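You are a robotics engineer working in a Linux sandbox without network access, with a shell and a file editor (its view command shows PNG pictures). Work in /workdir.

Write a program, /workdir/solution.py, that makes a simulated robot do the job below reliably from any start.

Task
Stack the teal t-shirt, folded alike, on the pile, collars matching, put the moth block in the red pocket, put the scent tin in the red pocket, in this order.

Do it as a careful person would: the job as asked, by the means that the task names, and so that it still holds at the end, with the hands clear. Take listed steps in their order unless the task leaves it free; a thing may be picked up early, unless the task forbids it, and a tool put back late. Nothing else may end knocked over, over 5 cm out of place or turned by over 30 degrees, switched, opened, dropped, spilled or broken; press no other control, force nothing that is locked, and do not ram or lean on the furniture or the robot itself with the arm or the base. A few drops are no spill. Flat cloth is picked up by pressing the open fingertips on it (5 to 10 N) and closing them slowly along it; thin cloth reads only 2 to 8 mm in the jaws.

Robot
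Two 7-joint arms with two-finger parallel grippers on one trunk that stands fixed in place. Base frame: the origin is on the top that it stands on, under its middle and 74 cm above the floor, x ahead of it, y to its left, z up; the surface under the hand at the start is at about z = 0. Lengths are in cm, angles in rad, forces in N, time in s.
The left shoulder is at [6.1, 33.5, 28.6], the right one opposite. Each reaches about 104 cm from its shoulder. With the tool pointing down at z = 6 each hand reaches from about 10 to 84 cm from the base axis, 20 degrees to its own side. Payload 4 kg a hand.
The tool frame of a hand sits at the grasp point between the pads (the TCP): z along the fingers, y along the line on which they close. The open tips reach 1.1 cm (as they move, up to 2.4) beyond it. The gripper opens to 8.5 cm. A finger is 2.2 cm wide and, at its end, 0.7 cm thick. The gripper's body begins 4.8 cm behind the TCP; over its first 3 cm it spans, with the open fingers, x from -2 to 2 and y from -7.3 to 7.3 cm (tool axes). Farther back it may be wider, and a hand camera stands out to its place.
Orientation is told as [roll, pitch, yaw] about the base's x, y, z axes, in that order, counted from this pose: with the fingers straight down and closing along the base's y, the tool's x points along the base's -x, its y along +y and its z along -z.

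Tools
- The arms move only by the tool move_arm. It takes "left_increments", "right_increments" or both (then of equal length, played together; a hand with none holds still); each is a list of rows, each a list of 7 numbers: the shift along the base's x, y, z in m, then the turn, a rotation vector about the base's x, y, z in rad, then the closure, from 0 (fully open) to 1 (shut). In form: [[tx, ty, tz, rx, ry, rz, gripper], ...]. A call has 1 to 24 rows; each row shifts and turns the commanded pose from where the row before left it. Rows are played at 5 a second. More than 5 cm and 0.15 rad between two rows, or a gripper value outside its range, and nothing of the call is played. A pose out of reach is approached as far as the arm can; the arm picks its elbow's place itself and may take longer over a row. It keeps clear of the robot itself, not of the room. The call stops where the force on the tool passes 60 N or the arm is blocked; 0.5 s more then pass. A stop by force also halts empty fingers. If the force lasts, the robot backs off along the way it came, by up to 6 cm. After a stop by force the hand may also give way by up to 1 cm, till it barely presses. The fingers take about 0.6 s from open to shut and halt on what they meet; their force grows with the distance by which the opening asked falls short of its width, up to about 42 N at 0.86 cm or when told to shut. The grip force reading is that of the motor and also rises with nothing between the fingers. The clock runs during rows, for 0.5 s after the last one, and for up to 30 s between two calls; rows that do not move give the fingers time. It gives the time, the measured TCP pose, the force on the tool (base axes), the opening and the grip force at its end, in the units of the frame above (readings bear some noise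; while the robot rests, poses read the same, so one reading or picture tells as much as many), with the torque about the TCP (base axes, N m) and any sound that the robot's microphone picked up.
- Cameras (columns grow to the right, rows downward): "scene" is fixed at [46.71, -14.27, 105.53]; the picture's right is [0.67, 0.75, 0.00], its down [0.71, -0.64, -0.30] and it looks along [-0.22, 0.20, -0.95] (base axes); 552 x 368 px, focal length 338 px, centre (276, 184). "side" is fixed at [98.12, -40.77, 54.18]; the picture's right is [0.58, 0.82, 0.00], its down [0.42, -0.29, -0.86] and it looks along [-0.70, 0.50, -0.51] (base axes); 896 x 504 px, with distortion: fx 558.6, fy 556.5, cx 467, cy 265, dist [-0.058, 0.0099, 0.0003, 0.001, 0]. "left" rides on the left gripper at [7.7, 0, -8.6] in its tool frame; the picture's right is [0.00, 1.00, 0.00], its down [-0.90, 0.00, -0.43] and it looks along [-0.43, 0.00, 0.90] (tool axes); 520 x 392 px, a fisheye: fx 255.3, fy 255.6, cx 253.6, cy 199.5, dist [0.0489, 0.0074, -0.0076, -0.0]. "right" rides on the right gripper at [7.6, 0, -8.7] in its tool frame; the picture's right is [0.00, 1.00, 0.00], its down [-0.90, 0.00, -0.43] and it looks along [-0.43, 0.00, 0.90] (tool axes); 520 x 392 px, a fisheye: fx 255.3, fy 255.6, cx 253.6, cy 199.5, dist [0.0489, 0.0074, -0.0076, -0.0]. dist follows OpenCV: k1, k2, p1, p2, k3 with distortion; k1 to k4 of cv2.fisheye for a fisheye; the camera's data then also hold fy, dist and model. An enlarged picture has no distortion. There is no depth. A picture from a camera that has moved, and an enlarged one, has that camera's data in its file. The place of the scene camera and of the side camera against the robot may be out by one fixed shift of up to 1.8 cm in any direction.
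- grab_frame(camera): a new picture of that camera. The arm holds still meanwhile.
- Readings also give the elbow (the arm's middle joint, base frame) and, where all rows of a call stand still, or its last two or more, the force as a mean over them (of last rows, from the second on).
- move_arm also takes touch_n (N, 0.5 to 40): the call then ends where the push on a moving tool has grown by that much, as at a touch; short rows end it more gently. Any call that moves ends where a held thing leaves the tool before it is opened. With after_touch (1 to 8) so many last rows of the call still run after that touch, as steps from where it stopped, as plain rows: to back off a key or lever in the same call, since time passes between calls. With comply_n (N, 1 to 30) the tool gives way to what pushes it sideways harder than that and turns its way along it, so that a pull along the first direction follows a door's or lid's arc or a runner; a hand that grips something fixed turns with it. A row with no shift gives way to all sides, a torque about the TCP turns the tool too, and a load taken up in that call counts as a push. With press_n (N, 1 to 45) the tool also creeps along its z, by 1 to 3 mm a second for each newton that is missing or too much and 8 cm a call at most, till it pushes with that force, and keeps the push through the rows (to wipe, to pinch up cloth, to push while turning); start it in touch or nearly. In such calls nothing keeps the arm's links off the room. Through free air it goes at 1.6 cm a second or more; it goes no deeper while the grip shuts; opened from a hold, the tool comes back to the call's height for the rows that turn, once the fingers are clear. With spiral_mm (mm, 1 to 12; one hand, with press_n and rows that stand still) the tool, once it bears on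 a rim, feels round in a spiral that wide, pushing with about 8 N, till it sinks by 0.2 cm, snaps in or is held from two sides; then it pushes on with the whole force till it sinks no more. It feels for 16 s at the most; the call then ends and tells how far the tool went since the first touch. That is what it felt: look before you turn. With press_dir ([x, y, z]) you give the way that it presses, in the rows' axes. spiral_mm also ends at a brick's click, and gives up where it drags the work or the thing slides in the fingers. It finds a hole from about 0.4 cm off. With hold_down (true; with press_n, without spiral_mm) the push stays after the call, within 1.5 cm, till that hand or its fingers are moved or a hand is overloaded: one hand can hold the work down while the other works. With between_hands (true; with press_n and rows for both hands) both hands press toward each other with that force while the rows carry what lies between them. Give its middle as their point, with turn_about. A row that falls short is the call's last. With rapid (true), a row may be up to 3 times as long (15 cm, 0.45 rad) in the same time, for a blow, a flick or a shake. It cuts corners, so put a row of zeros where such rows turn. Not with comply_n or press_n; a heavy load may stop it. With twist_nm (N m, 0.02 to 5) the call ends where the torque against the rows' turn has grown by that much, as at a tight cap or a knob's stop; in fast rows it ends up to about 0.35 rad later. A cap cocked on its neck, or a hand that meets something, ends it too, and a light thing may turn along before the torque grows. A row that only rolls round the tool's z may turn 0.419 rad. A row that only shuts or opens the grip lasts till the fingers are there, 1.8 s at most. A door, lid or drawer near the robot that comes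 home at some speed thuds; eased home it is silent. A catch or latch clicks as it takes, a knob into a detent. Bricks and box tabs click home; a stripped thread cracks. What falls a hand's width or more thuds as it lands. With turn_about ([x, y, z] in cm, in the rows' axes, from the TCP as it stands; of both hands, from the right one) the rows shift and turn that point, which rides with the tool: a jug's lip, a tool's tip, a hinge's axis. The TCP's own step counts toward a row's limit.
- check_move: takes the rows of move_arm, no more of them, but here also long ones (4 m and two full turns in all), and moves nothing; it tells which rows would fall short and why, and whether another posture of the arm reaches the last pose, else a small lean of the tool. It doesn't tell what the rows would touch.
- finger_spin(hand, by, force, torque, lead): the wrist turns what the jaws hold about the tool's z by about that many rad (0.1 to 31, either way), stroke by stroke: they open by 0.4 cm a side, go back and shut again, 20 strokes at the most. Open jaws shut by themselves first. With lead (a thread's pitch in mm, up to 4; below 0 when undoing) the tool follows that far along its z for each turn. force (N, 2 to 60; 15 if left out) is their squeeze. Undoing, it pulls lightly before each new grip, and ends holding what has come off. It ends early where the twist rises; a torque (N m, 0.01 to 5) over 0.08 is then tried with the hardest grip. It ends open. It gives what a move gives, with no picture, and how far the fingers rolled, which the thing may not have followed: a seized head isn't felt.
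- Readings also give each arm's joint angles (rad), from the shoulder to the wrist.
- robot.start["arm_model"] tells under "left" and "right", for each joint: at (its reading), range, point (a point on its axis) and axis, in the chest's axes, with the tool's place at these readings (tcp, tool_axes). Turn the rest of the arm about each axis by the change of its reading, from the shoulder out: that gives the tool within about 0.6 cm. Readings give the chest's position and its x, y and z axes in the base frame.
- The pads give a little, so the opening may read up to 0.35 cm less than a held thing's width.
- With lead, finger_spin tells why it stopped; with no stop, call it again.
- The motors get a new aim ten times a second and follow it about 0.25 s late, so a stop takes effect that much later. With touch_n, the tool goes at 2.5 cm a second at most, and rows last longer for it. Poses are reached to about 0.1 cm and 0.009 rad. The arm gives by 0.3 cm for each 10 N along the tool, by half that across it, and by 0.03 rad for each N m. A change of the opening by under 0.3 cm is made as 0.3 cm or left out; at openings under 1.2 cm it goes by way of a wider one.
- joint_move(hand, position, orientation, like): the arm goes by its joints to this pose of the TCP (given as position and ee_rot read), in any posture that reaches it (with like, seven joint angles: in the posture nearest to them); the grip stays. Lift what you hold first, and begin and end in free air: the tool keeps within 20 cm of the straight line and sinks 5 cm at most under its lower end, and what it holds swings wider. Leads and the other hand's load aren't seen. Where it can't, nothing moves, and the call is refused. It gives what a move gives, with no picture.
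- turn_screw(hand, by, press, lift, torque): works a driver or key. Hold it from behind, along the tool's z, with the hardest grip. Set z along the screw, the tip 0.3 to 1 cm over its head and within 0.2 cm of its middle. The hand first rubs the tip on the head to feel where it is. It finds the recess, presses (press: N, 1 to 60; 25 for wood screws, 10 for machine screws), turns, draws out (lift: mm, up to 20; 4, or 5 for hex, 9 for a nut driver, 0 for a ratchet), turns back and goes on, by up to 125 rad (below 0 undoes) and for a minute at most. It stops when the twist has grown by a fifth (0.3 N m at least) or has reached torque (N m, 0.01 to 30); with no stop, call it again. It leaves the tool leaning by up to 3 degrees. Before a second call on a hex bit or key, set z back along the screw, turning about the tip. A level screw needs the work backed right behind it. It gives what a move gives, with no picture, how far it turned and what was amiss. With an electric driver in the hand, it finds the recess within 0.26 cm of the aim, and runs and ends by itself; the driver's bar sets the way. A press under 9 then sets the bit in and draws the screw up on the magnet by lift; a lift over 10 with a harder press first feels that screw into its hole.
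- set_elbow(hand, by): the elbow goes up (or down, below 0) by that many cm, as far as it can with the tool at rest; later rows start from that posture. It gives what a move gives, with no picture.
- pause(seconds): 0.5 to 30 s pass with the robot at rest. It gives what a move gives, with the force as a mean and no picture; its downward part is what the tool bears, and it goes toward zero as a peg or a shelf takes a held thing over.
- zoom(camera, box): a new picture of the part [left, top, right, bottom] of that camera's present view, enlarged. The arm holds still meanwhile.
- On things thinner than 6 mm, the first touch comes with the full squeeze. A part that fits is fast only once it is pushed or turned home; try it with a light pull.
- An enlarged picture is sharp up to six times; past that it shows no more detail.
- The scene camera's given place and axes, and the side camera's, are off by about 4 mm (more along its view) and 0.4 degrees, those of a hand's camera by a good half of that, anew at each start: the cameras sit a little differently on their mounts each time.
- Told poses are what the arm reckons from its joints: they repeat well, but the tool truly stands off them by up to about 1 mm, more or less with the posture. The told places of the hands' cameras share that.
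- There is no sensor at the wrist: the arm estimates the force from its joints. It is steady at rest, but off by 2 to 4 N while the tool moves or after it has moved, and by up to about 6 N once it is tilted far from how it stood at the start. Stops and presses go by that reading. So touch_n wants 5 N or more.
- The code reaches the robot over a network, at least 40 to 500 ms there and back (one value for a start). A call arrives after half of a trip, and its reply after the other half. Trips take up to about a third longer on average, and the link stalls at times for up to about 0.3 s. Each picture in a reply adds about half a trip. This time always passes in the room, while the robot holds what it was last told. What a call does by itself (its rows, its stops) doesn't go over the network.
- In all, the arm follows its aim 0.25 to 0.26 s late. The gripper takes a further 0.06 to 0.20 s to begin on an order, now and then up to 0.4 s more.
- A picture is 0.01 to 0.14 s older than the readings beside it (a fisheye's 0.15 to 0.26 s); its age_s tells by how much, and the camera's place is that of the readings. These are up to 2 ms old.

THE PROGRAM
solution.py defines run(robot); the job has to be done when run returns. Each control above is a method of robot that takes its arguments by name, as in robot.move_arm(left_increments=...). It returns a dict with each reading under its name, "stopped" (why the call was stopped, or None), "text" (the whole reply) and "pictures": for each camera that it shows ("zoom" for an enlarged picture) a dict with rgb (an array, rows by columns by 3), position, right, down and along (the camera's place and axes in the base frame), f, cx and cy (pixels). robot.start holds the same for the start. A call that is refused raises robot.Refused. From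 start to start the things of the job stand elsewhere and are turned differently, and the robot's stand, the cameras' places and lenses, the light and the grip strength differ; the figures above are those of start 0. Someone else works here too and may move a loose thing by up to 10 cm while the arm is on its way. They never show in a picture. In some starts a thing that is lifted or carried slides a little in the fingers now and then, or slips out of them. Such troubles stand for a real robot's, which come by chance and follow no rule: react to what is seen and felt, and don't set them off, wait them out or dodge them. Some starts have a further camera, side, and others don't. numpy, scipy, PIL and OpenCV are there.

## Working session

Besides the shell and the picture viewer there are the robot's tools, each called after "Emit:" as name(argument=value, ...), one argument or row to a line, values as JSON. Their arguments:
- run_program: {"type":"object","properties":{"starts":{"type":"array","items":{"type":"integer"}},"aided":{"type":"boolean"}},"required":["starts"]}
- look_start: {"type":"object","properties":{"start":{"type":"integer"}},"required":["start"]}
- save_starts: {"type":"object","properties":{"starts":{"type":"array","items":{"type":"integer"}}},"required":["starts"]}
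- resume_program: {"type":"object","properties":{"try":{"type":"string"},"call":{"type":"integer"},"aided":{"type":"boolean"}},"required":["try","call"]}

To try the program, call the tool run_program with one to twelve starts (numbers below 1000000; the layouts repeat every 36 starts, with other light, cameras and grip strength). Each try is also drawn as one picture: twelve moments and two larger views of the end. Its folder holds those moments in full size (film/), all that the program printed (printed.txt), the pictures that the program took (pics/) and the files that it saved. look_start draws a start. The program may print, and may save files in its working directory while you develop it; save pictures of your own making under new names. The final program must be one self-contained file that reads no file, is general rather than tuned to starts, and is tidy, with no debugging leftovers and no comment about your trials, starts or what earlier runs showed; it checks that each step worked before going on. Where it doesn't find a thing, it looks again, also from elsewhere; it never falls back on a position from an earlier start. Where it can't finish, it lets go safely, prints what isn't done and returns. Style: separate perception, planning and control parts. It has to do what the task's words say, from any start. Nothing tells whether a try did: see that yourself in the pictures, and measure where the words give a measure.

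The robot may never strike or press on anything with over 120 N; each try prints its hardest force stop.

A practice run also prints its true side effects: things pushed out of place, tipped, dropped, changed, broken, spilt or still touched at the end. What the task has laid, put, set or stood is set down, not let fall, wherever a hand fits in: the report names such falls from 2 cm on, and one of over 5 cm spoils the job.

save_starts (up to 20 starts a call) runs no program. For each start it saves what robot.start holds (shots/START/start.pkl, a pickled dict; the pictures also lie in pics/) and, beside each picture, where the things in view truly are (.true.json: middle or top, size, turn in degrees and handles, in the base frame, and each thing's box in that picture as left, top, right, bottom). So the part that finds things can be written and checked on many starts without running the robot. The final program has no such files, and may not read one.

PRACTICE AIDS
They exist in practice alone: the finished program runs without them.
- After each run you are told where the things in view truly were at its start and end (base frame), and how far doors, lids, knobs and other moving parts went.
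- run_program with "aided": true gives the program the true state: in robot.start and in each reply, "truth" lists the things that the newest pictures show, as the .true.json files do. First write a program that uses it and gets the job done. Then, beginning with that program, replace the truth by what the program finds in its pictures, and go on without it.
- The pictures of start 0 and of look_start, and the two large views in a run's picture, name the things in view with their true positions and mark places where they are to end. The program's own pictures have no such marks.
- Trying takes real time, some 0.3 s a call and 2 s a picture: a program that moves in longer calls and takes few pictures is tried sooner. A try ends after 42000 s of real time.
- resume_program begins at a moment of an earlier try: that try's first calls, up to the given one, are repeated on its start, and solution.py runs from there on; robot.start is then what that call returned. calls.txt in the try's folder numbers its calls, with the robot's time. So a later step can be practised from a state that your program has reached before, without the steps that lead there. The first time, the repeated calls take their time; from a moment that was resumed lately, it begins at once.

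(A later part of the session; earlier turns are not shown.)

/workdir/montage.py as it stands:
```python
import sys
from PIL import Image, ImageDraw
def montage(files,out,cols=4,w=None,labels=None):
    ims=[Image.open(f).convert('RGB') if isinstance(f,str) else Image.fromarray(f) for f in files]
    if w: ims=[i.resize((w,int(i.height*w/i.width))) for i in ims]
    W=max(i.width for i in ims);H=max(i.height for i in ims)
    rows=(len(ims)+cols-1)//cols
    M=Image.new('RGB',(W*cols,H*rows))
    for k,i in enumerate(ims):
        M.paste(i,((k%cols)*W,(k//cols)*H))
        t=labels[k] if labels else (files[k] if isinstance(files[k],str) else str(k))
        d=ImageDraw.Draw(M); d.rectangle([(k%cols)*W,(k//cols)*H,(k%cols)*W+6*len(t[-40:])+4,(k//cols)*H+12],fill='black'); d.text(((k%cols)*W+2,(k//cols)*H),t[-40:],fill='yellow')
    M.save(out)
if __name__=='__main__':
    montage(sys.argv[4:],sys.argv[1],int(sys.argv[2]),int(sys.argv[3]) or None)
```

```bash
cd /workdir; ls dev runs; cat dev/tail.py dev/v5.py dev/build.py dev/mockall.sh dev/ed.py; cat dev/mock2.py
```

```text
dev:
build.py
cam.py
data.py
dry3.py
e2.py
e3.py
ed.py
kin.py
lib.py
mock.py
mock2.py
mockall.sh
runpics.py
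sheet.py
t_items.py
t_per.py
tail.py
v5.py

runs:
002_start0
003_start3
003_start6
003_start8
004_start0
004_start11
004_start18
004_start3
004_start4
004_start6
004_start8
004_start9
005_start0
005_start1
005_start13
005_start14
005_start17
005_start19
005_start2
005_start3
005_start4
005_start5
005_start7
005_start9


# ============================ development only ============================
import os as _os, time as _time, traceback as _tb, inspect as _inspect
VARIANTS = {}
#VARIANTS#
_START = int(_os.getcwd().split('start')[-1].split('_')[0])
TUNE.update(VARIANTS.get(_START, {}))
_LOG = open('log.txt', 'w')
def _log(*a): print(*a, file=_LOG, flush=True)
class _Spy:
    def __init__(s, robot): s.r = robot; s.start = robot.start; s.Refused = robot.Refused; s.n = 0; s.t0 = _time.time(); s.clock = robot.start['clock']; s.pics = 0; s.job = None
    def __getattr__(s, name):
        def call(**kw):
            s.n += 1; t = _time.time()
            who = [f.function for f in _inspect.stack(0)[1:9] if f.function not in ('follow', 'run', '_run', '<lambda>', 'advance_shirt', 'stack_shirt', '<module>')][:3]
            try: r = getattr(s.r, name)(**kw)
            except s.Refused as e:
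                _log(f'#{s.n} {name} {who} REFUSED {e}'); raise
            head = f"#{s.n} [{_time.time()-s.t0:.0f}s] {'<'.join(who)} {name} real {_time.time()-t:.0f}"
            if name in ('grab_frame', 'zoom'):
                T = {x['name']: x for x in r.get('truth') or []}
                _log(head, kw, {k: {a: b for a, b in v.items() if a in ('centre', 'own_corners', 'neck', 'top_z', 'lies_open', 'yaw', 'corners')} for k, v in T.items() if k[:4] in ('teal', 'moth', 'scen')})
                return r
            if 'clock' in r:
                line = ''
                for h in HANDS:
                    if kw.get('hand') == h or h + '_increments' in kw:
                        line += f" | {h[0]} {np.round(r[h+'_position'],1).tolist()} w {r[h+'_grip_width']} g {r[h+'_gripper_force']} F {r[h+'_ft_force']} q {np.round(r[h+'_joint angles'],1).tolist()}".replace(', ', ' ')
                _log(head, f"sim {r['clock']-s.clock:.1f}", 'STOP ' + str(r['stopped']) if r['stopped'] else '', line); s.clock = r['clock']
                for l in r['text'].split('\n'):
                    if l and not l.startswith(('clock', 'left_', 'right_', 'chest')) and 'joints allow' not in l: _log('    !', l[:300])
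            return r
        return call
def _save(name, view, z):
    cv2.imwrite(name + '.png', (view.map(z)[..., ::-1] * 205).clip(0, 255).astype(np.uint8))
_see = Job.see_shirt
def _see_shirt(self):
    view, outline = _see(self); self.k = getattr(self, 'k', 0) + 1; _save(f'shirt{self.k}', view, 0.3)
    h = self.flat and find_hem(outline, self.flat.yaw, 21)
    _log('SHIRT', self.k, h, h and side_edges(outline, h, 2, 41)[::12, 1:].round(1).T.tolist()); return view, outline
Job.see_shirt = _see_shirt
def _hook(self, name):
    _log('HOOK', name); r = self.arms.robot
    if 'side' in r.start['pictures']:
        cv2.imwrite(f'{name}_side.png', r.grab_frame(camera='side')['pictures']['side']['rgb'][..., ::-1])
    elif name != 'stacked':
        cv2.imwrite(f'{name}_side.png', r.grab_frame(camera='scene')['pictures']['scene']['rgb'][..., ::-1])
    if name in ('hanging', 'stacked'):
        v = self.arms.look('right'); _save(name, v, PILE_TOP + 1); _log('  pile', self.pile, find_pile(v), find_pocket(v))
        cv2.imwrite(f'{name}_right.png', (v.rgb[..., ::-1] * 205).clip(0, 255).astype(np.uint8))
    if name == 'stacked':
        u = v.pixels(np.r_[self.pile.origin, PILE_TOP]); box = [int(max(0, u[0] - 115)), int(max(0, u[1] - 115)), int(min(520, u[0] + 115)), int(min(392, u[1] + 115))]
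        cv2.imwrite('stacked_zoom.png', r.zoom(camera='right', box=box)['pictures']['zoom']['rgb'][..., ::-1])
Job.hook = _hook
_site = choose_folding_site
def choose_folding_site(table):
    s = _site(table); _log('SITE', s.origin, round(s.yaw, 2), 'far', round(table.far), 'left', round(table.left)); return s
_run = run
def run(robot):
    _log('TUNE', TUNE)
    try: _run(_Spy(robot))
    except Exception:
        _log(_tb.format_exc()); print(_tb.format_exc()[-600:])
VARIANTS = {
 0: dict(),
 1: dict(release='sweep'),
 2: dict(sleeve='edge', bite=2.2),
 3: dict(slant=0.0, bite=2.4, tilt=0.9),
 4: dict(slant=0.0, bite=2.4, release='sweep', sleeve='edge', cuff=(1.3, 1.7)),
 5: dict(slant=0.35, bite=2.6, tilt=0.9, cuff=(1.3, 1.7)),
 7: dict(slant=0.35, bite=2.2, tilt=0.3, release='sweep', sleeve='edge'),
 9: dict(tilt=0.9),
 13: dict(slant=0.9, bite=3.0, tilt=0.6, sleeve='edge'),
 14: dict(slant=0.35, bite=3.0, tilt=0.6, release='sweep'),
 17: dict(slant=0.6, bite=2.2, tilt=0.3, release='sweep'),
 19: dict(slant=0.35, bite=2.2, tilt=0.6, sleeve='edge', cuff=(1.3, 1.7)),
}
"""build.py final | dev [variants.py]"""
import sys,glob
s=''.join(open(f).read() for f in sorted(glob.glob('/workdir/src/[0-9]_*.py')))
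if sys.argv[1]=='dev': s+=open('/workdir/dev/tail.py').read().replace('#VARIANTS#',open(sys.argv[2]).read() if len(sys.argv)>2 else '')
open('/workdir/solution.py','w').write(s)
cd /workdir; (for i in ${@:-$(seq 0 19)}; do echo $i; done | xargs -P2 -I{} sh -c 'python3 dev/mock2.py {} > tmp/mock_{}.txt 2>&1'); for i in ${@:-$(seq 0 19)}; do cat tmp/mock_$i.txt; done | grep -v "'arms') [12]" | grep -v "mast') [23]" | grep -v -E "RuntimeWarn|dq\*=" | sed 's/misfits.*print 0.0 | //' | cut -c1-700
def sub(p,a,b):
    p='/workdir/'+p; s=open(p).read(); assert s.count(a)>=1,(p,a); open(p,'w').write(s.replace(a,b))
def between(p,a,b,new):
    p='/workdir/'+p; s=open(p).read(); i=s.index(a); j=s.index(b,i); open(p,'w').write(s[:i]+new+s[j:])
"""Offline stand-in: arm kinematics, flat-shaded pictures and a scripted shirt."""
import sys,os,pickle,json,glob,numpy as np,cv2
sys.path[:0]=['/workdir','/workdir/dev']
from kin import Arm,R0; import data
from scipy.spatial.transform import Rotation as Rot
n=int(sys.argv[1]); d=f'/workdir/tmp/dry_start{n}'; os.makedirs(d,exist_ok=True); os.chdir(d)
import solution as S
def shape(f,k):
    s=[x for x in data.snaps('/workdir/runs/004_start8') if 'left' in x[0]][k]; C=S.find_shirt(S.View(data.pic(s[0])),.3); return f(C).local(C)
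def heapframe(C): a,b=S.find_cuffs(C); return S.Frame(a.origin,S.angle(b.origin-a.origin))
HEAP=shape(heapframe,0); OUT=shape(lambda C:S.find_hem(C,1.6,13),1); FLAT=shape(lambda C:S.find_hem(C,.3,20),2)
def seg(p,q,a,b):
    t=np.linspace(0,1,12)[:,None]; return np.linalg.norm((p+t*(q-p))[:,None]-(a+t*(b-a))[None],axis=2).min()
class Mock:
    class Refused(Exception): pass
    def __init__(s):
        s.start=pickle.load(open(f'/workdir/shots/{n}/start.pkl','rb')); s.T=T=data.truth(n); s.s=dict(s.start,text='',stopped=None); s.worst={}
        s.arm={h:Arm(s.start,h) for h in S.HANDS}
        for a in s.arm.values(): a.rng[2]=[-1e-3,1e-3]
        s.q={h:np.array(s.start[h+'_joint angles']) for h in S.HANDS}; s.fresh={h:True for h in S.HANDS}
        t=np.array(T['teal t-shirt']['own_corners'])[:,:2]; f=S.Frame(t[2],S.angle(t[3]-t[2])); f.origin=f.at(-1.6); s.put(f,HEAP)
        s.left=T['teal t-shirt']['centre'][1]+16; s.far=61.2 if n in(9,14,16) else 71.3
        if 'red pocket' in T: p=T['red pocket']; s.pocket=S.Frame(np.array(p['top'][:2]),np.radians(p['yaw']-90))
        else: s.pocket=S.Frame(np.array([53.,-28]),0.)
        s.items={i:S.Frame(np.array(T[i.name]['centre'][:2]),np.radians(T[i.name]['yaw']+90)) for i in(S.BLOCK,S.TIN)}; s.held=None
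        s.left=max(s.left,s.pocket.origin[1]+66)
    def put(s,f,L,z=.3): s.shirt=np.c_[f.origin+L[:,:1]*f.along+L[:,1:]*f.across,np.full(len(L),z)]
    def warn(s,key,val,msg):
        import inspect; w=[f.function for f in inspect.stack(0) if f.function in('survey','shake_out','lay_flat','fold_side','stack','stow','see_shirt','stack_shirt')][0]
        k=(w,key)
        if val>s.worst.get(k,(-1e9,))[0]: s.worst[k]=(val,msg)
    def set(s,h,p,R,q0):
        q0=np.array(q0,float); q0[2]=0; q,ep,er=s.arm[h].ik(np.array(p),R,q0,150); s.q[h]=q
        if ep>.5 or er>.05: s.warn(h+' short',ep+10*er,f'{np.round(p)} {ep:.1f} {er:.2f} q{q.round(1)}')
        if abs(q[6])>2.85: s.warn(h+' j7',abs(q[6]),f'{q[6]:.2f}')
        s.s[h+'_position']=list(p); s.s[h+'_ee_rot']=list(R.as_euler('xyz')); s.s[h+'_joint angles']=list(q)
    def caps(s,h):
        x,R,P,A=s.arm[h].fk(s.q[h]); sh=S.SHOULDER[h]; g=3.0+.27*s.s[h+'_grip_width']
        return dict(base=(sh*[1,1,0],sh,4.7),upper=(sh,P[3],4.7),fore=(P[3],P[5],4.5),wrist=(P[5],x-R[:,2]*13,4.4),knuckle=(x-R[:,2]*6.5-R[:,1]*g,x-R[:,2]*6.5+R[:,1]*g,2),cam=(x+R@[7.7,0,-8.6],x+R@[7.7,0,-12],2.6))
    def clear(s):
        if any(s.fresh.values()): return
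        L,Rr=s.caps('left'),s.caps('right'); M=dict(mast=(np.array([2,0,0.]),np.array([2,0,100.]),2))
        own=lambda C:({k:C[k] for k in('wrist','knuckle','cam')},{k:C[k] for k in('base','upper')})
        for nm,(A,B) in dict(arms=(L,Rr),lmast=(L,M),rmast=(Rr,M),lown=own(L),rown=own(Rr)).items():
            c,w=min((seg(a[0],a[1],b[0],b[1])-a[2]-b[2],(i,j)) for i,a in A.items() for j,b in B.items())
            if c<3: s.warn(nm,-c,f"{c:.1f} {w} L{np.round(s.s['left_position'])} R{np.round(s.s['right_position'])}")
    def joint_move(s,hand,position,orientation,like):
        s.s=dict(s.s); s.fresh[hand]=False; s.set(hand,position,Rot.from_euler('xyz',orientation),like); s.clear(); return s.s
    def move_arm(s,**k):
        s.s=dict(s.s); H=[h for h in S.HANDS if h+'_increments' in k]; N=len(k[H[0]+'_increments']); assert N<=24
        for i in range(N):
            for h in H:
                r=k[h+'_increments'][i]; assert np.linalg.norm(r[:3])<=.05 and np.linalg.norm(r[3:6])<=.15 and 0<=r[6]<=1,r
                p=np.array(s.s[h+'_position'])+np.array(r[:3])*100; R=Rot.from_rotvec(r[3:6])*Rot.from_euler('xyz',s.s[h+'_ee_rot'])
                if s.fresh[h]: s.s[h+'_position']=list(p)
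                else: s.set(h,p,R,s.q[h])
                w=max(.3,8.5*(1-r[6]))
                if h=='right':
                    tip=(p+2.4*R.apply([0,0,-1])); hd=S.angle(R.apply([0,1,0]))
                    for it,f in s.items.items():
                        if s.held is None and np.linalg.norm(f.origin-tip[:2])<1 and tip[2]<2 and w<it.length: s.held=it
                    if s.held:
                        s.items[s.held]=S.Frame(tip[:2],hd)
                        if w>s.held.length: s.held=None
                        else: w=s.held.length
                s.s[h+'_grip_width']=w
            if i%2==(N-1)%2: s.clear()
        s.s['clock']+=.5+.2*N; return s.s
    def zoom(s,camera,box): return dict(s.s,pictures=dict(zoom=s.start['pictures']['left']))
    def grab_frame(s,camera):
        if camera not in S.HANDS: return dict(s.s,pictures=s.start['pictures'])
        R=Rot.from_euler('xyz',s.s[camera+'_ee_rot']).as_matrix()@R0
        c=dict(s.start['pictures'][camera],position=s.s[camera+'_position']+R@[7.7,0,-8.6],right=R@[0,1,0],down=R@[-.902,0,-.431],along=R@[-.431,0,.902],rgb=np.full((392,520,3),(150,100,60),np.uint8))
        V=S.View(c); im=c['rgb']
        def poly(P,col,dense=True):
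            P=np.array(P,float)
            if dense: P=np.vstack([a+np.linspace(0,1,60)[:,None]*(b-a) for a,b in zip(P,np.roll(P,-1,0))])
            l=(P-V.origin)@V.axes.T; r=np.linalg.norm(l[:,:2],axis=1); t=np.arctan2(r,l[:,2]); u=V.centre+V.focal*l[:,:2]*(np.where(t<1.3,t*np.polyval(V.lens,t*t),t*1.07)/r)[:,None]
            u=(u*16).astype(np.int32); cv2.fillPoly(im,[u if dense is not None else cv2.convexHull(u)],col,cv2.LINE_AA,4)
        box=lambda f,a,b,z:[[*f.at(i*a/2,j*b/2),z] for i,j in((1,1),(1,-1),(-1,-1),(-1,1))]
        poly([[s.far,s.left,0],[s.far,s.left-128,0],[s.far-80,s.left-128,0],[s.far-80,s.left,0]],(200,200,200))
        poly(box(S.Frame(s.pocket.at(0,-11.5),s.pocket.yaw),28,31,3.2),(180,137,97)); poly(box(s.pocket,26.8,6.8,3.6),(170,45,42)); poly(box(s.pocket,25.6,5.6,3.6),(180,137,97))
        poly(box(S.Frame(s.pocket.at(0,-15.25),s.pocket.yaw),21.8,18.1,4.2),(205,127,74))
        for it,f in s.items.items(): poly(S.solid_points(it,f,.4),(150,105,178) if it.is_round else (190,102,80),None)
        poly(s.shirt,(60,135,125),False)
        if s.s[camera+'_grip_width']>6:
            for x in(150,365): cv2.fillPoly(im,[np.array([[x-12,240],[x+12,240],[x+(x-257)*.6+45,392],[x+(x-257)*.6-45,392]],np.int32)],(25,25,25))
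        return dict(s.s,pictures={camera:c})
M=Mock()
def after(name,fn):
    old=getattr(S.Job,name)
    def new(self,*a): r=old(self,*a); fn(self,*a); return r
    setattr(S.Job,name,new)
after('shake_out',lambda j,o:M.put(S.Frame(j.shirt_at+[4.5,-13.5],1.65),OUT))
after('lay_flat',lambda j,*a:M.put(j.flat,FLAT))
def folded(j,o,f,side,hw):
    L=f.local(M.shirt[:,:2]); L[:,1]=side*np.minimum(side*L[:,1],hw); M.put(f,L)
after('fold_side',folded)
after('stack',lambda j,*a:M.put(j.pile,np.array([[a*11,b*9] for a,b in((1,1),(1,-1),(-1,-1),(-1,1))]).repeat(1,0),5.8))
import io,contextlib; o=io.StringIO()
with contextlib.redirect_stdout(o): S.run(M)
site=[l for l in open('log.txt') if l.startswith('SITE')]
print(n,o.getvalue().replace('\n',' | ')[-700:],site and site[0][5:-1],f"clock {M.s['clock']:.0f}")
for k,v in M.worst.items(): print('    ',k,v[1])
```

```bash
cd /workdir; ls runs/005_start2 runs/005_start2/*/ | head -120; cat runs/005_start2/printed.txt | head -80
```

```text
runs/005_start2:
calls.txt
film
film.png
hanging.png
hanging_right.png
hanging_side.png
laid_side.png
log.txt
pics
printed.txt
shirt1.png
shirt2.png
shirt3.png
shirt4.png
shirt5.png
solution.py
stacked.png
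stacked_right.png
stacked_side.png
stacked_zoom.png
turning_side.png

runs/005_start2/film/:
00_0s.png
01_29s.png
02_56s.png
03_88s.png
04_110s.png
05_142s.png
06_169s.png
07_214s.png
08_258s.png
09_323s.png
10_383s.png
11_450s.png

runs/005_start2/pics/:
000_left.json
000_left.png
000_right.json
000_right.png
000_scene.json
000_scene.png
000_side.json
000_side.png
005_right.json
005_right.png
007_right.json
007_right.png
009_right.json
009_right.png
013_left.json
013_left.png
016_left.json
016_left.png
021_left.json
021_left.png
022_right.json
022_right.png
036_left.json
036_left.png
041_left.json
041_left.png
042_right.json
042_right.png
055_left.json
055_left.png
060_left.json
060_left.png
061_right.json
061_right.png
073_left.json
073_left.png
078_left.json
078_left.png
079_right.json
079_right.png
090_left.json
090_left.png
096_left.json
096_left.png
097_right.json
097_right.png
103_side.json
103_side.png
104_right.json
104_right.png
106_side.json
106_side.png
108_side.json
108_side.png
115_right.json
115_right.png
116_side.json
116_side.png
117_right.json
117_right.png
118_zoom.json
118_zoom.png
120_right.json
120_right.png
122_right.json
122_right.png
133_right.json
133_right.png
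136_right.json
136_right.png
139_right.json
139_right.png
141_right.json
141_right.png
143_right.json
143_right.png
146_right.json
146_right.png
148_right.json
148_right.png
150_right.json
150_right.png
misfits [ 0.7 -0.8  1.4  1.4] print 0.0
Trying again: the moth block does not keep its place.
Trying again: the moth block was not found.
Trying again: the moth block was not found.
Trying again: the moth block was not found.
Stopped: the moth block was not seen in the pocket. Not done: putting the moth block in the red pocket; putting the scent tin in the red pocket.
```

```bash
cd /workdir; python3 montage.py tmp/m1.png 4 480 runs/005_start2/{hanging_side,turning_side,laid_side,stacked_zoom}.png runs/005_start17/{hanging_side,turning_side,laid_side,stacked_zoom}.png runs/005_start2/shirt{2,3,4,5}.png; grep -v "grab_frame" runs/005_start2/log.txt | sed -n '1,200p' | cut -c1-260 | grep -n -E "stack|HOOK|SHIRT|SITE" ; grep teal runs/005_start2/log.txt | cut -c1-600 | tail -22 | head -14
```

```text
9:SHIRT 1 None None
22:SHIRT 2 None None
23:SITE [21.  9.] 0.4 far 72 left 66
36:SHIRT 3 Frame(origin=array([21.33524129,  9.51079335]), yaw=np.float64(0.40373779979499463), length=np.float64(41.81802652703014), width=np.float64(31.907653448458355)) [[15.8, 16.0, 16.0, 15.9, 19.9, 19.5, 13.3], [-16.0, -16.0, -15.9, -16.0, -18.5, -19.2, -14
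48:SHIRT 4 Frame(origin=array([19.59073753, 12.66323432]), yaw=np.float64(0.4004622318305849), length=np.float64(42.17872105927697), width=np.float64(24.632379705815282)) [[12.1, 12.3, 12.3, 12.4, 16.4, 16.0, 10.2], [-12.2, -12.3, -12.3, -12.3, -12.3, -12.6, -13.
60:SHIRT 5 Frame(origin=array([19.87740732,  9.73907123]), yaw=np.float64(0.3778890339618258), length=np.float64(42.857091970663994), width=np.float64(18.309506698743853)) [[9.1, 9.1, 9.2, 9.1, 9.1, 9.4, 9.5], [-9.3, -9.2, -9.1, -9.1, -8.9, -8.9, -9.2]]
61:#71 [2298s] swing<take_cloth<stack joint_move real 21 sim 7.0   | l [53.9 32.9 16.3] w 8.53 g 0.1 F [0.0 -1.2 -0.3] q [-0.0 0.5 0.0 1.7 -0.1 0.9 -2.4]
62:#72 [2321s] swing<take_cloth<stack joint_move real 23 sim 7.8   | r [60.3 11.7 16.3] w 5.0 g 0.0 F [-0.1 -1.9 -0.7] q [0.8 1.0 0.4 0.7 -0.4 1.4 -2.3]
63:#73 [2326s] take_cloth<stack move_arm real 5 sim 1.9   | l [54.0 32.9 8.4] w 3.76 g 0.0 F [0.3 0.9 -1.2] q [-0.0 0.6 0.0 1.8 -0.1 0.7 -2.4] | r [60.2 16.5 8.4] w 3.69 g 0.1 F [-0.8 -0.3 -0.5] q [0.8 1.2 0.4 0.6 -0.4 1.3 -2.4]
64:#76 [2339s] pinch<take_cloth<stack move_arm real 8 sim 1.3   | l [54.0 32.9 3.7] w 3.76 g 0.0 F [0.6 -2.4 -1.3] q [-0.0 0.7 0.0 1.8 -0.1 0.5 -2.4] | r [60.4 16.6 4.1] w 3.69 g 0.6 F [-0.9 0.3 2.0] q [0.8 1.2 0.4 0.6 -0.4 1.3 -2.4]
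65:#77 [2401s] pinch<take_cloth<stack move_arm real 62 sim 1.9   | l [53.3 31.5 2.8] w 0.28 g 34.8 F [1.6 0.1 5.6] q [0.0 0.7 0.0 1.9 -0.2 0.5 -2.4] | r [59.0 17.1 2.9] w 0.28 g 13.2 F [0.6 -0.4 5.9] q [0.8 1.2 0.4 0.6 -0.4 1.2 -2.4]
66:#78 [2685s] carry<stack move_arm real 284 sim 4.4   | l [34.2 25.5 48.7] w 0.24 g 34.7 F [1.1 -1.1 -1.4] q [-1.1 -0.2 -0.5 1.6 -0.7 1.8 -1.5] | r [40.8 8.4 48.3] w 0.28 g 13.0 F [-2.1 -0.4 -0.8] q [0.5 0.4 0.0 0.9 -0.6 1.7 -1.8]
67:#79 [2787s] carry<stack move_arm real 102 sim 3.6   | l [44.3 -14.2 49.0] w 0.24 g 34.9 F [1.4 -1.3 -3.1] q [0.3 0.6 -1.0 0.7 0.1 1.5 -2.4] | r [41.3 -32.4 49.0] w 0.28 g 12.8 F [-2.4 0.1 -1.4] q [-0.2 0.1 0.4 1.3 -0.6 1.9 -1.3]
68:HOOK hanging
70:#82 [2941s] carry<stack move_arm real 143 sim 4.3   | l [64.7 -17.6 27.0] w 0.24 g 34.8 F [-0.1 -1.4 -1.0] q [0.3 1.1 -0.9 0.5 0.2 1.3 -2.1] | r [61.9 -35.9 27.2] w 0.28 g 13.4 F [-1.5 -0.8 -1.1] q [-0.2 0.7 0.4 1.2 -0.8 1.6 -1.1]
71:HOOK turning
72:#84 [3108s] carry<stack move_arm real 162 sim 3.9   | l [45.4 -14.9 8.7] w 0.24 g 35.0 F [1.2 1.2 -1.1] q [0.6 0.8 -0.3 1.8 0.7 0.0 -2.2] | r [42.6 -32.4 8.8] w 0.28 g 13.5 F [-0.7 -0.1 -1.3] q [-0.6 0.5 -0.2 2.4 -1.6 0.5 0.9]
73:HOOK laid
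74:#86 [3179s] stack<_run_code move_arm real 65 sim 3.0   | l [41.1 -10.7 15.7] w 2.24 g 0.1 F [0.9 -0.6 -1.8] q [0.4 0.5 -0.5 2.0 0.6 0.1 -2.2] | r [37.1 -34.9 15.7] w 2.2 g 0.0 F [-0.9 -0.6 -0.9] q [-0.7 0.2 -0.0 2.4 -1.1 0.7 0.4]
78:HOOK stacked
#163 [3669s] look<look_down<locate grab_frame real 2 {'camera': 'right'} {'teal t-shirt': {'centre': [52.2, -25.1, 6.1], 'corners': [[38.2, -31.9, 5.3], [58.8, -36.8, 6.8], [63.2, -16.3, 5.6], [43.2, -12.1, 3.3]], 'top_z': 8.7, 'own_corners': [[38.1, -30.9, 4.8], [42.1, -13.9, 5.9], [52.2, -18.9, 6.1], [52.8, -33.2, 5.8]], 'lies_open': 0.31, 'neck': [43.6, -23.4, 6.5]}, 'moth block': {'centre': [57.3, -11.1, 1.7], 'yaw': -99.0}, 'scent tin': {'centre': [24.4, -19.1, 1.6], 'yaw': 145.0}}
#165 [3693s] look<look_down<locate grab_frame real 2 {'camera': 'right'} {'teal t-shirt': {'centre': [52.2, -25.1, 6.1], 'corners': [[38.2, -31.9, 5.3], [58.8, -36.8, 6.8], [63.2, -16.3, 5.6], [43.2, -12.1, 3.3]], 'top_z': 8.7, 'own_corners': [[38.1, -30.9, 4.8], [42.1, -13.9, 5.9], [52.2, -18.9, 6.1], [52.8, -33.2, 5.8]], 'lies_open': 0.31, 'neck': [43.6, -23.4, 6.5]}, 'moth block': {'centre': [57.3, -11.1, 1.7], 'yaw': -99.0}, 'scent tin': {'centre': [24.4, -19.1, 1.6], 'yaw': 145.0}}
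#167 [3703s] look<look_down<locate grab_frame real 2 {'camera': 'right'} {'teal t-shirt': {'centre': [52.2, -25.1, 6.1], 'corners': [[38.2, -31.9, 5.3], [58.8, -36.8, 6.8], [63.2, -16.3, 5.6], [43.2, -12.1, 3.3]], 'top_z': 8.7, 'own_corners': [[38.1, -30.9, 4.8], [42.1, -13.9, 5.9], [52.2, -18.9, 6.1], [52.8, -33.2, 5.8]], 'lies_open': 0.31, 'neck': [43.6, -23.4, 6.5]}, 'moth block': {'centre': [57.3, -11.1, 1.7], 'yaw': -99.0}, 'scent tin': {'centre': [24.4, -19.1, 1.6], 'yaw': 145.0}}
#169 [3718s] look<look_down<locate grab_frame real 2 {'camera': 'right'} {'teal t-shirt': {'centre': [52.2, -25.1, 6.1], 'corners': [[38.2, -31.9, 5.3], [58.8, -36.8, 6.8], [63.2, -16.3, 5.6], [43.2, -12.1, 3.3]], 'top_z': 8.7, 'own_corners': [[38.1, -30.9, 4.8], [42.1, -13.9, 5.9], [52.2, -18.9, 6.1], [52.8, -33.2, 5.8]], 'lies_open': 0.31, 'neck': [43.6, -23.4, 6.5]}, 'moth block': {'centre': [57.3, -11.1, 1.7], 'yaw': -99.0}, 'scent tin': {'centre': [24.4, -19.1, 1.6], 'yaw': 145.0}}
#172 [3736s] look<look_down<in_pocket grab_frame real 2 {'camera': 'right'} {'teal t-shirt': {'centre': [52.2, -25.1, 6.1], 'corners': [[38.2, -31.9, 5.3], [58.8, -36.8, 6.8], [63.2, -16.3, 5.6], [43.2, -12.1, 3.3]], 'top_z': 8.7, 'own_corners': [[38.1, -30.9, 4.8], [42.1, -13.9, 5.9], [52.2, -18.9, 6.1], [52.8, -33.2, 5.8]], 'lies_open': 0.31, 'neck': [43.6, -23.4, 6.5]}, 'moth block': {'centre': [57.3, -11.1, 1.7], 'yaw': -99.0}, 'scent tin': {'centre': [24.4, -19.1, 1.6], 'yaw': 145.0}}
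#174 [3757s] look<pick<stow grab_frame real 2 {'camera': 'right'} {'teal t-shirt': {'centre': [52.2, -25.1, 6.1], 'corners': [[38.2, -31.9, 5.3], [58.8, -36.8, 6.8], [63.2, -16.3, 5.6], [43.2, -12.1, 3.3]], 'top_z': 8.7, 'own_corners': [[38.1, -30.9, 4.8], [42.1, -13.9, 5.9], [52.2, -18.9, 6.1], [52.8, -33.2, 5.8]], 'lies_open': 0.31, 'neck': [43.6, -23.4, 6.5]}, 'moth block': {'centre': [57.3, -11.1, 1.7], 'yaw': -99.0}, 'scent tin': {'centre': [24.4, -19.1, 1.6], 'yaw': 145.0}}
#177 [3770s] look<look_down<locate grab_frame real 2 {'camera': 'right'} {'teal t-shirt': {'centre': [52.2, -25.1, 6.1], 'corners': [[38.2, -31.9, 5.3], [58.8, -36.8, 6.8], [63.2, -16.3, 5.6], [43.2, -12.1, 3.3]], 'top_z': 8.7, 'own_corners': [[38.1, -30.9, 4.8], [42.1, -13.9, 5.9], [52.2, -18.9, 6.1], [52.8, -33.2, 5.8]], 'lies_open': 0.31, 'neck': [43.6, -23.4, 6.5]}, 'moth block': {'centre': [57.3, -11.1, 1.7], 'yaw': -99.0}, 'scent tin': {'centre': [24.4, -19.1, 1.6], 'yaw': 145.0}}
#179 [3788s] look<look_down<locate grab_frame real 2 {'camera': 'right'} {'teal t-shirt': {'centre': [52.2, -25.1, 6.1], 'corners': [[38.2, -31.9, 5.3], [58.8, -36.8, 6.8], [63.2, -16.3, 5.6], [43.2, -12.1, 3.3]], 'top_z': 8.7, 'own_corners': [[38.1, -30.9, 4.8], [42.1, -13.9, 5.9], [52.2, -18.9, 6.1], [52.8, -33.2, 5.8]], 'lies_open': 0.31, 'neck': [43.6, -23.4, 6.5]}, 'moth block': {'centre': [57.3, -11.1, 1.7], 'yaw': -99.0}, 'scent tin': {'centre': [24.4, -19.1, 1.6], 'yaw': 145.0}}
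#181 [3796s] look<look_down<locate grab_frame real 2 {'camera': 'right'} {'teal t-shirt': {'centre': [52.2, -25.1, 6.1], 'corners': [[38.2, -31.9, 5.3], [58.8, -36.8, 6.8], [63.2, -16.3, 5.6], [43.2, -12.1, 3.3]], 'top_z': 8.7, 'own_corners': [[38.1, -30.9, 4.8], [42.1, -13.9, 5.9], [52.2, -18.9, 6.1], [52.8, -33.2, 5.8]], 'lies_open': 0.31, 'neck': [43.6, -23.4, 6.5]}, 'moth block': {'centre': [57.3, -11.1, 1.7], 'yaw': -99.0}, 'scent tin': {'centre': [24.4, -19.1, 1.6], 'yaw': 145.0}}
#183 [3807s] look<look_down<locate grab_frame real 2 {'camera': 'right'} {'teal t-shirt': {'centre': [52.2, -25.1, 6.1], 'corners': [[38.2, -31.9, 5.3], [58.8, -36.8, 6.8], [63.2, -16.3, 5.6], [43.2, -12.1, 3.3]], 'top_z': 8.7, 'own_corners': [[38.1, -30.9, 4.8], [42.1, -13.9, 5.9], [52.2, -18.9, 6.1], [52.8, -33.2, 5.8]], 'lies_open': 0.31, 'neck': [43.6, -23.4, 6.5]}, 'moth block': {'centre': [57.3, -11.1, 1.7], 'yaw': -99.0}, 'scent tin': {'centre': [24.4, -19.1, 1.6], 'yaw': 145.0}}
#185 [3827s] look<look_down<locate grab_frame real 2 {'camera': 'right'} {'teal t-shirt': {'centre': [52.2, -25.1, 6.1], 'corners': [[38.2, -31.9, 5.3], [58.8, -36.8, 6.8], [63.2, -16.3, 5.6], [43.2, -12.1, 3.3]], 'top_z': 8.7, 'own_corners': [[38.1, -30.9, 4.8], [42.1, -13.9, 5.9], [52.2, -18.9, 6.1], [52.8, -33.2, 5.8]], 'lies_open': 0.31, 'neck': [43.6, -23.4, 6.5]}, 'moth block': {'centre': [57.3, -11.1, 1.7], 'yaw': -99.0}, 'scent tin': {'centre': [24.4, -19.1, 1.6], 'yaw': 145.0}}
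#187 [3837s] look<look_down<locate grab_frame real 2 {'camera': 'right'} {'teal t-shirt': {'centre': [52.2, -25.1, 6.1], 'corners': [[38.2, -31.9, 5.3], [58.8, -36.8, 6.8], [63.2, -16.3, 5.6], [43.2, -12.1, 3.3]], 'top_z': 8.7, 'own_corners': [[38.1, -30.9, 4.8], [42.1, -13.9, 5.9], [52.2, -18.9, 6.1], [52.8, -33.2, 5.8]], 'lies_open': 0.31, 'neck': [43.6, -23.4, 6.5]}, 'moth block': {'centre': [57.3, -11.1, 1.7], 'yaw': -99.0}, 'scent tin': {'centre': [24.4, -19.1, 1.6], 'yaw': 145.0}}
#189 [3851s] look<look_down<locate grab_frame real 2 {'camera': 'right'} {'teal t-shirt': {'centre': [52.2, -25.1, 6.1], 'corners': [[38.2, -31.9, 5.3], [58.8, -36.8, 6.8], [63.2, -16.3, 5.6], [43.2, -12.1, 3.3]], 'top_z': 8.7, 'own_corners': [[38.1, -30.9, 4.8], [42.1, -13.9, 5.9], [52.2, -18.9, 6.1], [52.8, -33.2, 5.8]], 'lies_open': 0.31, 'neck': [43.6, -23.4, 6.5]}, 'moth block': {'centre': [57.3, -11.1, 1.7], 'yaw': -99.0}, 'scent tin': {'centre': [24.4, -19.1, 1.6], 'yaw': 145.0}}
#192 [3867s] look<look_down<in_pocket grab_frame real 1 {'camera': 'right'} {'teal t-shirt': {'centre': [52.2, -25.1, 6.1], 'corners': [[38.2, -31.9, 5.3], [58.8, -36.8, 6.8], [63.2, -16.3, 5.6], [43.2, -12.1, 3.3]], 'top_z': 8.7, 'own_corners': [[38.1, -30.9, 4.8], [42.1, -13.9, 5.9], [52.2, -18.9, 6.1], [52.8, -33.2, 5.8]], 'lies_open': 0.31, 'neck': [43.6, -23.4, 6.5]}, 'moth block': {'centre': [57.3, -11.1, 1.7], 'yaw': -99.0}, 'scent tin': {'centre': [24.4, -19.1, 1.6], 'yaw': 145.0}}
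```

View /workdir/tmp/m1.png

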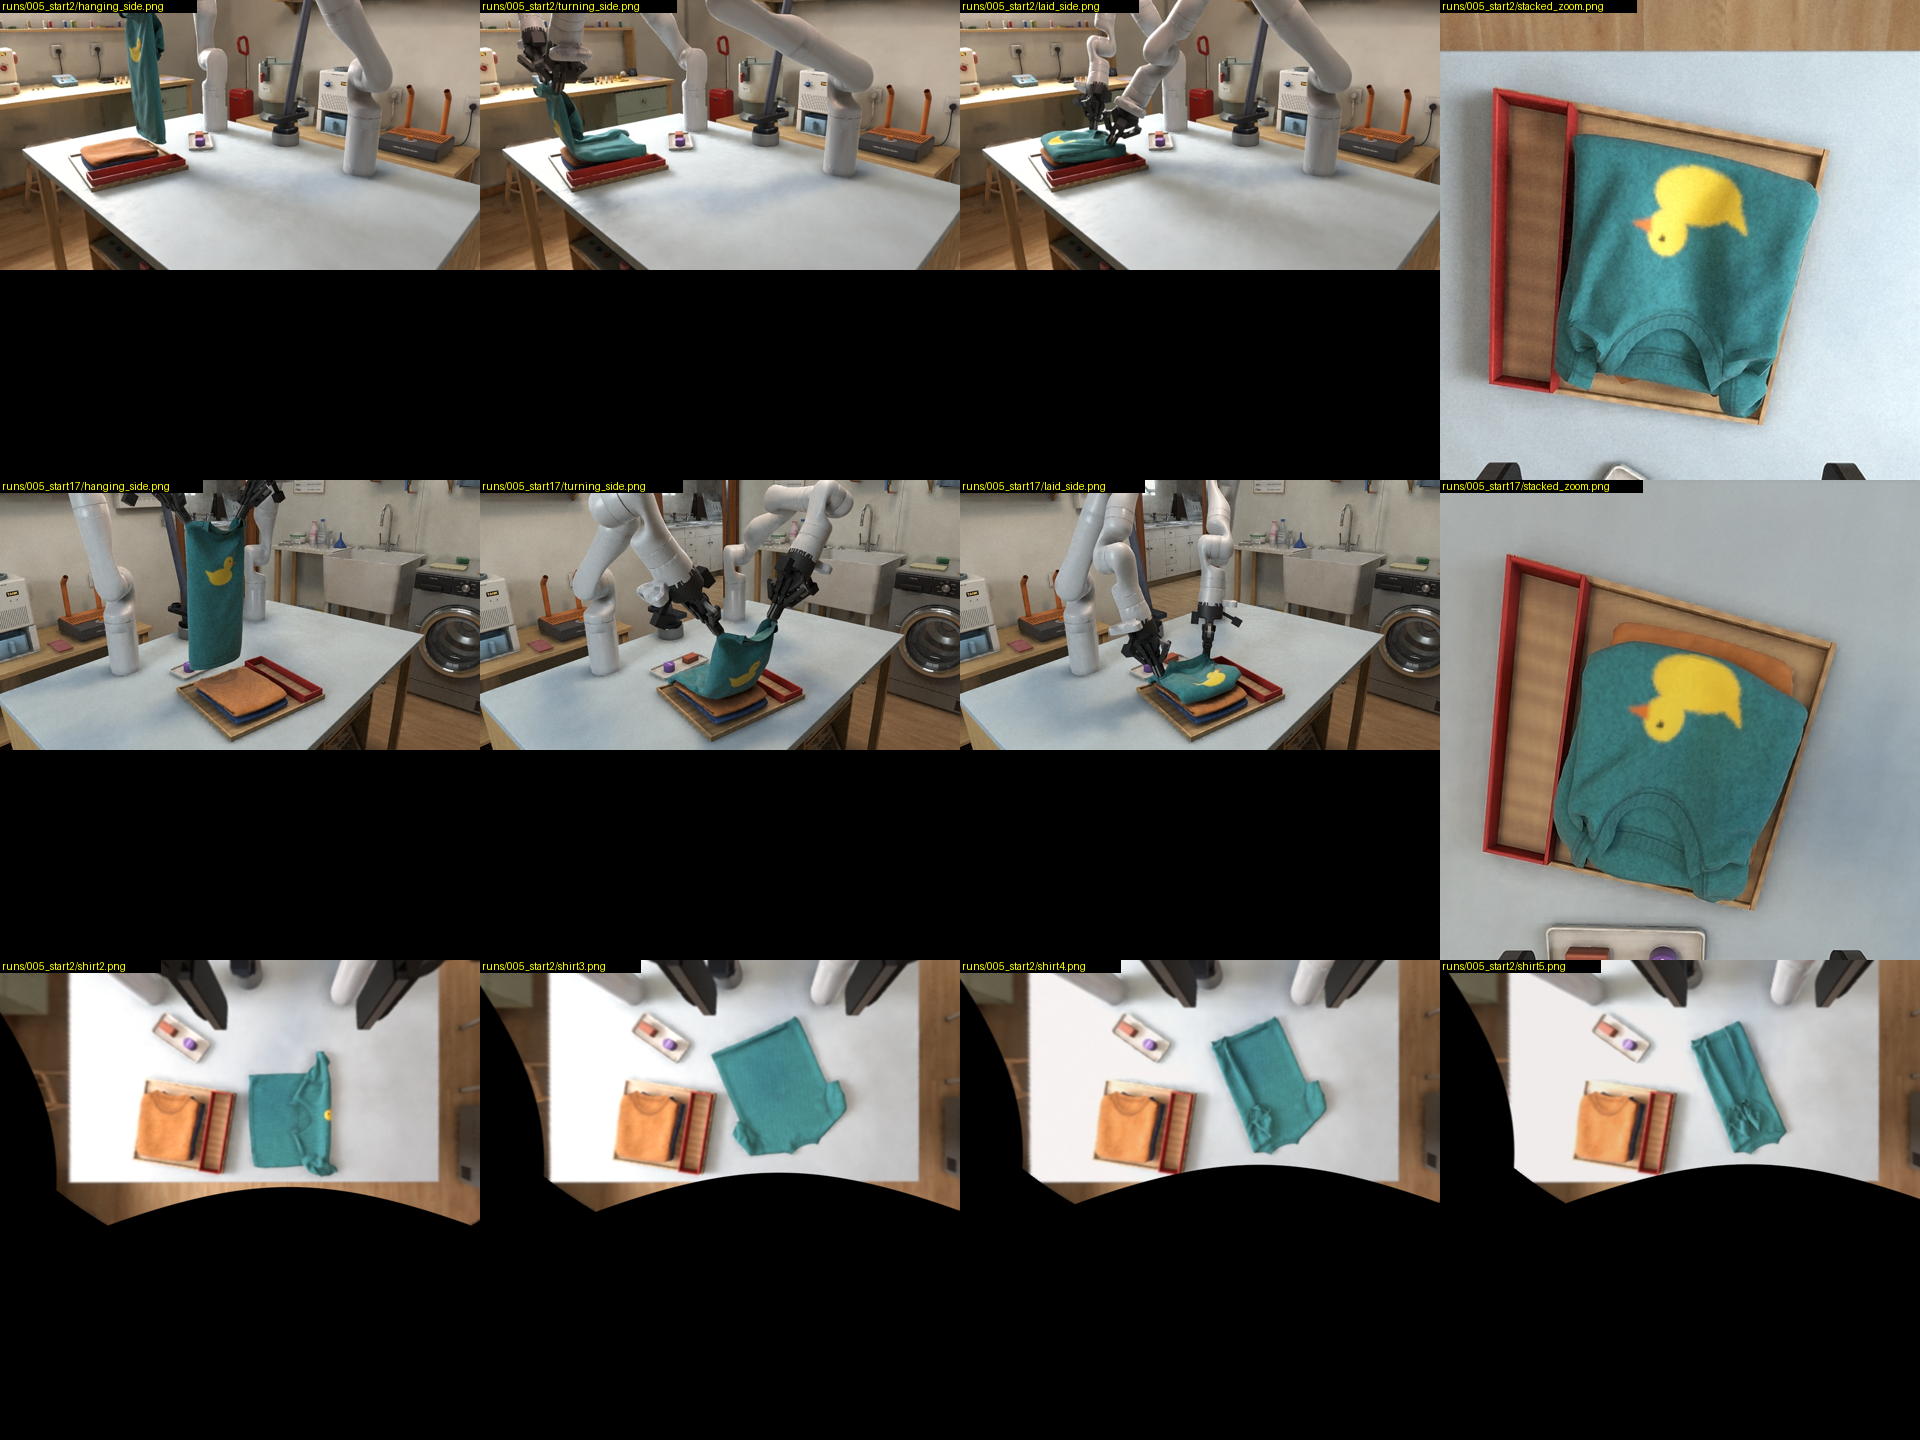

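```bash
cd /workdir; for s in 7 14 19; do echo == $s; grep -v grab_frame runs/005_start$s/log.txt | grep -E "pinch<|carry|let_go|STOP|!" | sed -E 's/ q \[[^]]*\]//g; s/ \[[0-9]+s\]//' | cut -c1-230 | head -9; done; for s in 0 1 2 3 4 5 9 13 17; do grep -E "(pinch<take_cloth<|carry<)shake" runs/005_start$s/log.txt | sed -n '2,3p' | sed -E 's/ q \[[^]]*\]//g; s/ \[[0-9]+s\]//; s/.*sim//' | tr '\n' ' '| cut -c1-330; echo; done
```

```text
== 7
#17 pinch<take_cloth<shake_out move_arm real 26 sim 2.2   | l [50.5 42.4 3.1] w 4.03 g 0.1 F [0.5 -0.3 -0.4] | r [33.6 31.6 3.1] w 4.0 g 0.1 F [-0.5 -0.2 -2.7]
#18 pinch<take_cloth<shake_out move_arm real 472 sim 7.7   | l [50.6 42.4 2.8] w 0.9 g 3.9 F [-2.0 -0.2 6.5] | r [33.8 31.9 2.6] w 0.7 g 2.8 F [0.7 -0.7 7.4]
#19 carry<shake_out move_arm real 221 sim 4.2 STOP stopped in row 17 (left hand): the held thing left the tool; the commanded pose is now the measured one  | l [66.1 -11.3 37.7] w 0.0 g 18.6 F [1.8 0.2 -1.6] | r [24.8 -12.3 37.6] 
    ! stopped in row 17 (left hand): the held thing left the tool; the commanded pose is now the measured one
#20 let_go<_run_code<_run_module_as_main move_arm real 684 sim 14.3 STOP stopped in row 7 (right hand): the force on the tool changed by as much as was asked; the commanded pose now lies on the row's line, as far along as the tool
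    ! stopped in row 7 (right hand): the force on the tool changed by as much as was asked; the commanded pose now lies on the row's line, as far along as the tool got
#21 let_go<_run_code<_run_module_as_main move_arm real 117 sim 1.9   | l [66.1 -11.3 37.7] w 4.96 g 0.0 F [1.5 0.2 -1.1] | r [24.8 -12.3 5.3] w 5.06 g 0.1 F [0.3 -0.1 0.7]
#22 rise<let_go<_run_code move_arm real 52 sim 1.3   | r [24.8 -12.3 18.2] w 5.06 g 0.0 F [0.1 -0.9 -3.1]
#35 let_go<_run_code<_run_module_as_main move_arm real 5 sim 2.4   | l [30.6 -8.4 12.5] w 5.57 g 0.2 F [0.6 -0.9 -1.3] | r [22.6 -19.1 12.3] w 5.57 g 0.1 F [-0.2 -2.0 -0.7]
== 14
#15 pinch<take_cloth<shake_out move_arm real 13 sim 1.4   | l [39.6 46.6 3.1] w 4.0 g 0.0 F [-0.4 -1.7 -0.5] | r [25.7 32.2 3.1] w 3.97 g 0.0 F [-1.7 -2.0 2.1]
#16 pinch<take_cloth<shake_out move_arm real 493 sim 8.2   | l [39.6 46.5 2.8] w 0.78 g 6.1 F [-1.2 -3.0 6.5] | r [25.8 32.3 2.7] w 0.65 g 3.8 F [1.0 0.4 7.0]
#17 carry<shake_out move_arm real 223 sim 4.4 STOP stopped in row 18 (left hand): the held thing left the tool; the commanded pose is now the measured one  | l [57.1 -11.6 37.8] w 0.0 g 25.2 F [-0.1 1.1 0.3] | r [15.5 -12.2 37.8] 
    ! stopped in row 18 (left hand): the held thing left the tool; the commanded pose is now the measured one
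#18 let_go<_run_code<_run_module_as_main move_arm real 627 sim 13.8 STOP stopped in row 7 (right hand): the force on the tool changed by as much as was asked; the commanded pose now lies on the row's line, as far along as the tool
    ! stopped in row 7 (right hand): the force on the tool changed by as much as was asked; the commanded pose now lies on the row's line, as far along as the tool got
#19 let_go<_run_code<_run_module_as_main move_arm real 101 sim 1.6   | l [57.1 -11.6 37.8] w 5.05 g 0.1 F [0.3 0.9 0.6] | r [15.6 -12.1 6.1] w 5.05 g 0.1 F [-1.1 0.0 2.7]
#20 rise<let_go<_run_code move_arm real 50 sim 1.2   | r [15.6 -12.2 18.2] w 5.05 g 0.1 F [-0.5 -1.9 0.8]
#32 pinch<take_cloth<shake_out move_arm real 36 sim 1.4   | l [29.2 -18.8 4.7] w 4.5 g 9.1 F [10.0 -3.5 18.4] | r [13.3 -9.7 3.2] w 4.03 g 0.1 F [-1.4 -1.2 3.6]
== 19
#18 pinch<take_cloth<shake_out move_arm real 24 sim 1.3   | l [59.1 55.1 3.2] w 4.03 g 0.6 F [-0.9 0.9 0.6] | r [38.2 47.8 3.4] w 4.0 g 0.1 F [0.8 -0.1 0.9]
#19 pinch<take_cloth<shake_out move_arm real 512 sim 8.8   | l [59.0 55.2 2.9] w 0.56 g 15.9 F [-2.2 0.9 6.7] | r [38.7 48.8 2.8] w 0.76 g 2.5 F [2.3 -1.6 7.8]
#20 carry<shake_out move_arm real 101 sim 1.8 STOP stopped in row 4 (right hand): the held thing left the tool; the commanded pose is now the measured one  | l [59.7 50.4 15.8] w 0.56 g 15.3 F [-0.5 0.3 0.3] | r [37.4 44.1 15.0] w
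    ! stopped in row 4 (right hand): the held thing left the tool; the commanded pose is now the measured one
#21 let_go<_run_code<_run_module_as_main move_arm real 248 sim 5.1   | l [59.7 50.5 4.5] w 0.56 g 15.6 F [0.9 0.8 2.3]
#22 let_go<_run_code<_run_module_as_main move_arm real 48 sim 1.1   | l [59.7 50.5 4.4] w 5.04 g 0.2 F [1.0 0.6 1.5] | r [37.4 44.1 15.0] w 5.01 g 0.0 F [0.8 -1.9 0.2]
#23 rise<let_go<_run_code move_arm real 32 sim 1.2   | l [59.6 50.4 18.4] w 5.04 g 0.1 F [-0.9 -0.1 -1.2] | r [37.4 44.0 18.1] w 5.01 g 0.0 F [0.5 -0.1 -1.1]
#33 pinch<take_cloth<shake_out move_arm real 38 sim 2.1   | l [63.5 46.8 3.1] w 4.03 g 0.0 F [-0.4 0.2 0.2] | r [38.5 48.2 3.1] w 4.0 g 0.0 F [0.6 0.1 1.7]
#34 pinch<take_cloth<shake_out move_arm real 417 sim 9.2   | l [63.5 46.9 2.8] w 0.87 g 3.0 F [-1.0 0.9 7.2] | r [39.1 49.3 2.8] w 0.31 g 14.3 F [1.1 -1.9 6.7]
 8.2   | l [53.1 48.8 2.8] w 0.81 g 4.8 F [-1.6 -0.5 7.0] | r [33.9 43.8 2.9] w 0.41 g 13.0 F [1.5 -1.3 7.0]  3.8   | l [65.8 -5.9 37.8] w 0.52 g 41.1 F [-7.3 -0.8 -2.8] | r [25.1 -6.4 37.6] w 0.44 g 12.9 F [8.4 0.1 0.2] 

 12.2   | l [55.9 46.9 2.8] w 0.58 g 25.4 F [-2.0 -0.1 7.9] | r [43.7 31.1 2.8] w 0.77 g 4.3 F [0.7 0.1 7.4]  4.3   | l [65.7 -11.5 37.7] w 0.58 g 24.5 F [-5.9 0.5 -0.8] | r [24.9 -12.2 37.8] w 0.45 g 34.6 F [5.3 0.6 -0.1] 

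 7.8   | l [51.1 57.7 2.8] w 0.72 g 9.8 F [-0.3 -1.2 7.3] | r [33.2 49.5 2.9] w 0.32 g 34.9 F [-0.2 -2.2 6.8]  4.4   | l [65.7 -7.9 37.7] w 0.76 g 11.1 F [-8.6 -1.9 -2.7] | r [25.0 -8.4 37.5] w 0.32 g 34.7 F [7.5 -1.5 -0.8] 

 7.8   | l [53.2 37.5 2.8] w 0.86 g 3.6 F [-1.1 -1.8 6.6] | r [38.8 23.5 2.7] w 0.4 g 17.6 F [-0.2 0.5 6.4]  3.7   | l [65.7 -11.6 37.8] w 0.58 g 23.7 F [-7.0 0.4 0.4] | r [25.1 -12.3 38.0] w 0.4 g 18.3 F [6.2 -1.6 -0.4] 

 8.4   | l [60.8 35.3 2.9] w 0.67 g 4.4 F [-2.8 -1.2 7.1] | r [43.8 22.6 2.6] w 0.29 g 24.2 F [0.4 -0.7 7.0]  3.8   | l [65.8 -11.6 37.7] w 0.38 g 27.6 F [-3.0 -1.4 0.8] | r [24.9 -12.1 38.0] w 0.29 g 24.8 F [3.3 -1.0 0.5] 

 3.9   | l [59.0 49.6 3.0] w 0.27 g 26.8 F [-1.2 0.1 6.0] | r [43.4 35.0 2.9] w 0.33 g 26.5 F [0.8 -0.8 7.9]  5.0   | l [66.0 -11.3 37.8] w 0.24 g 26.5 F [-4.1 -0.8 -1.7] | r [24.9 -12.1 37.8] w 0.33 g 27.1 F [1.3 0.5 0.5] 

 7.8   | l [44.0 43.5 2.8] w 0.83 g 3.8 F [0.9 -0.3 6.0] | r [25.8 35.4 3.0] w 0.36 g 26.3 F [2.5 1.1 7.1]  4.2   | l [56.8 -11.9 38.0] w 0.58 g 33.1 F [-7.8 0.4 0.4] | r [16.0 -12.2 38.2] w 0.36 g 26.5 F [7.7 0.1 1.5] 

 8.5   | l [58.2 46.1 2.9] w 0.67 g 11.2 F [0.2 -1.9 7.1] | r [39.3 40.2 2.8] w 0.52 g 6.2 F [0.8 -2.6 7.2]  4.3   | l [65.8 -11.6 37.7] w 0.63 g 10.3 F [-3.8 0.6 -0.2] | r [25.0 -12.3 37.8] w 0.48 g 4.9 F [6.2 0.4 -0.1] 

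 12.7   | l [44.7 52.2 2.8] w 0.75 g 4.8 F [0.5 0.6 7.3] | r [29.9 38.9 2.8] w 0.33 g 35.2 F [2.1 0.2 6.9]  4.6   | l [66.0 -5.8 37.9] w 0.51 g 36.6 F [-5.4 0.9 0.2] | r [25.2 -6.2 37.7] w 0.33 g 34.7 F [7.5 4.0 1.2] 
```

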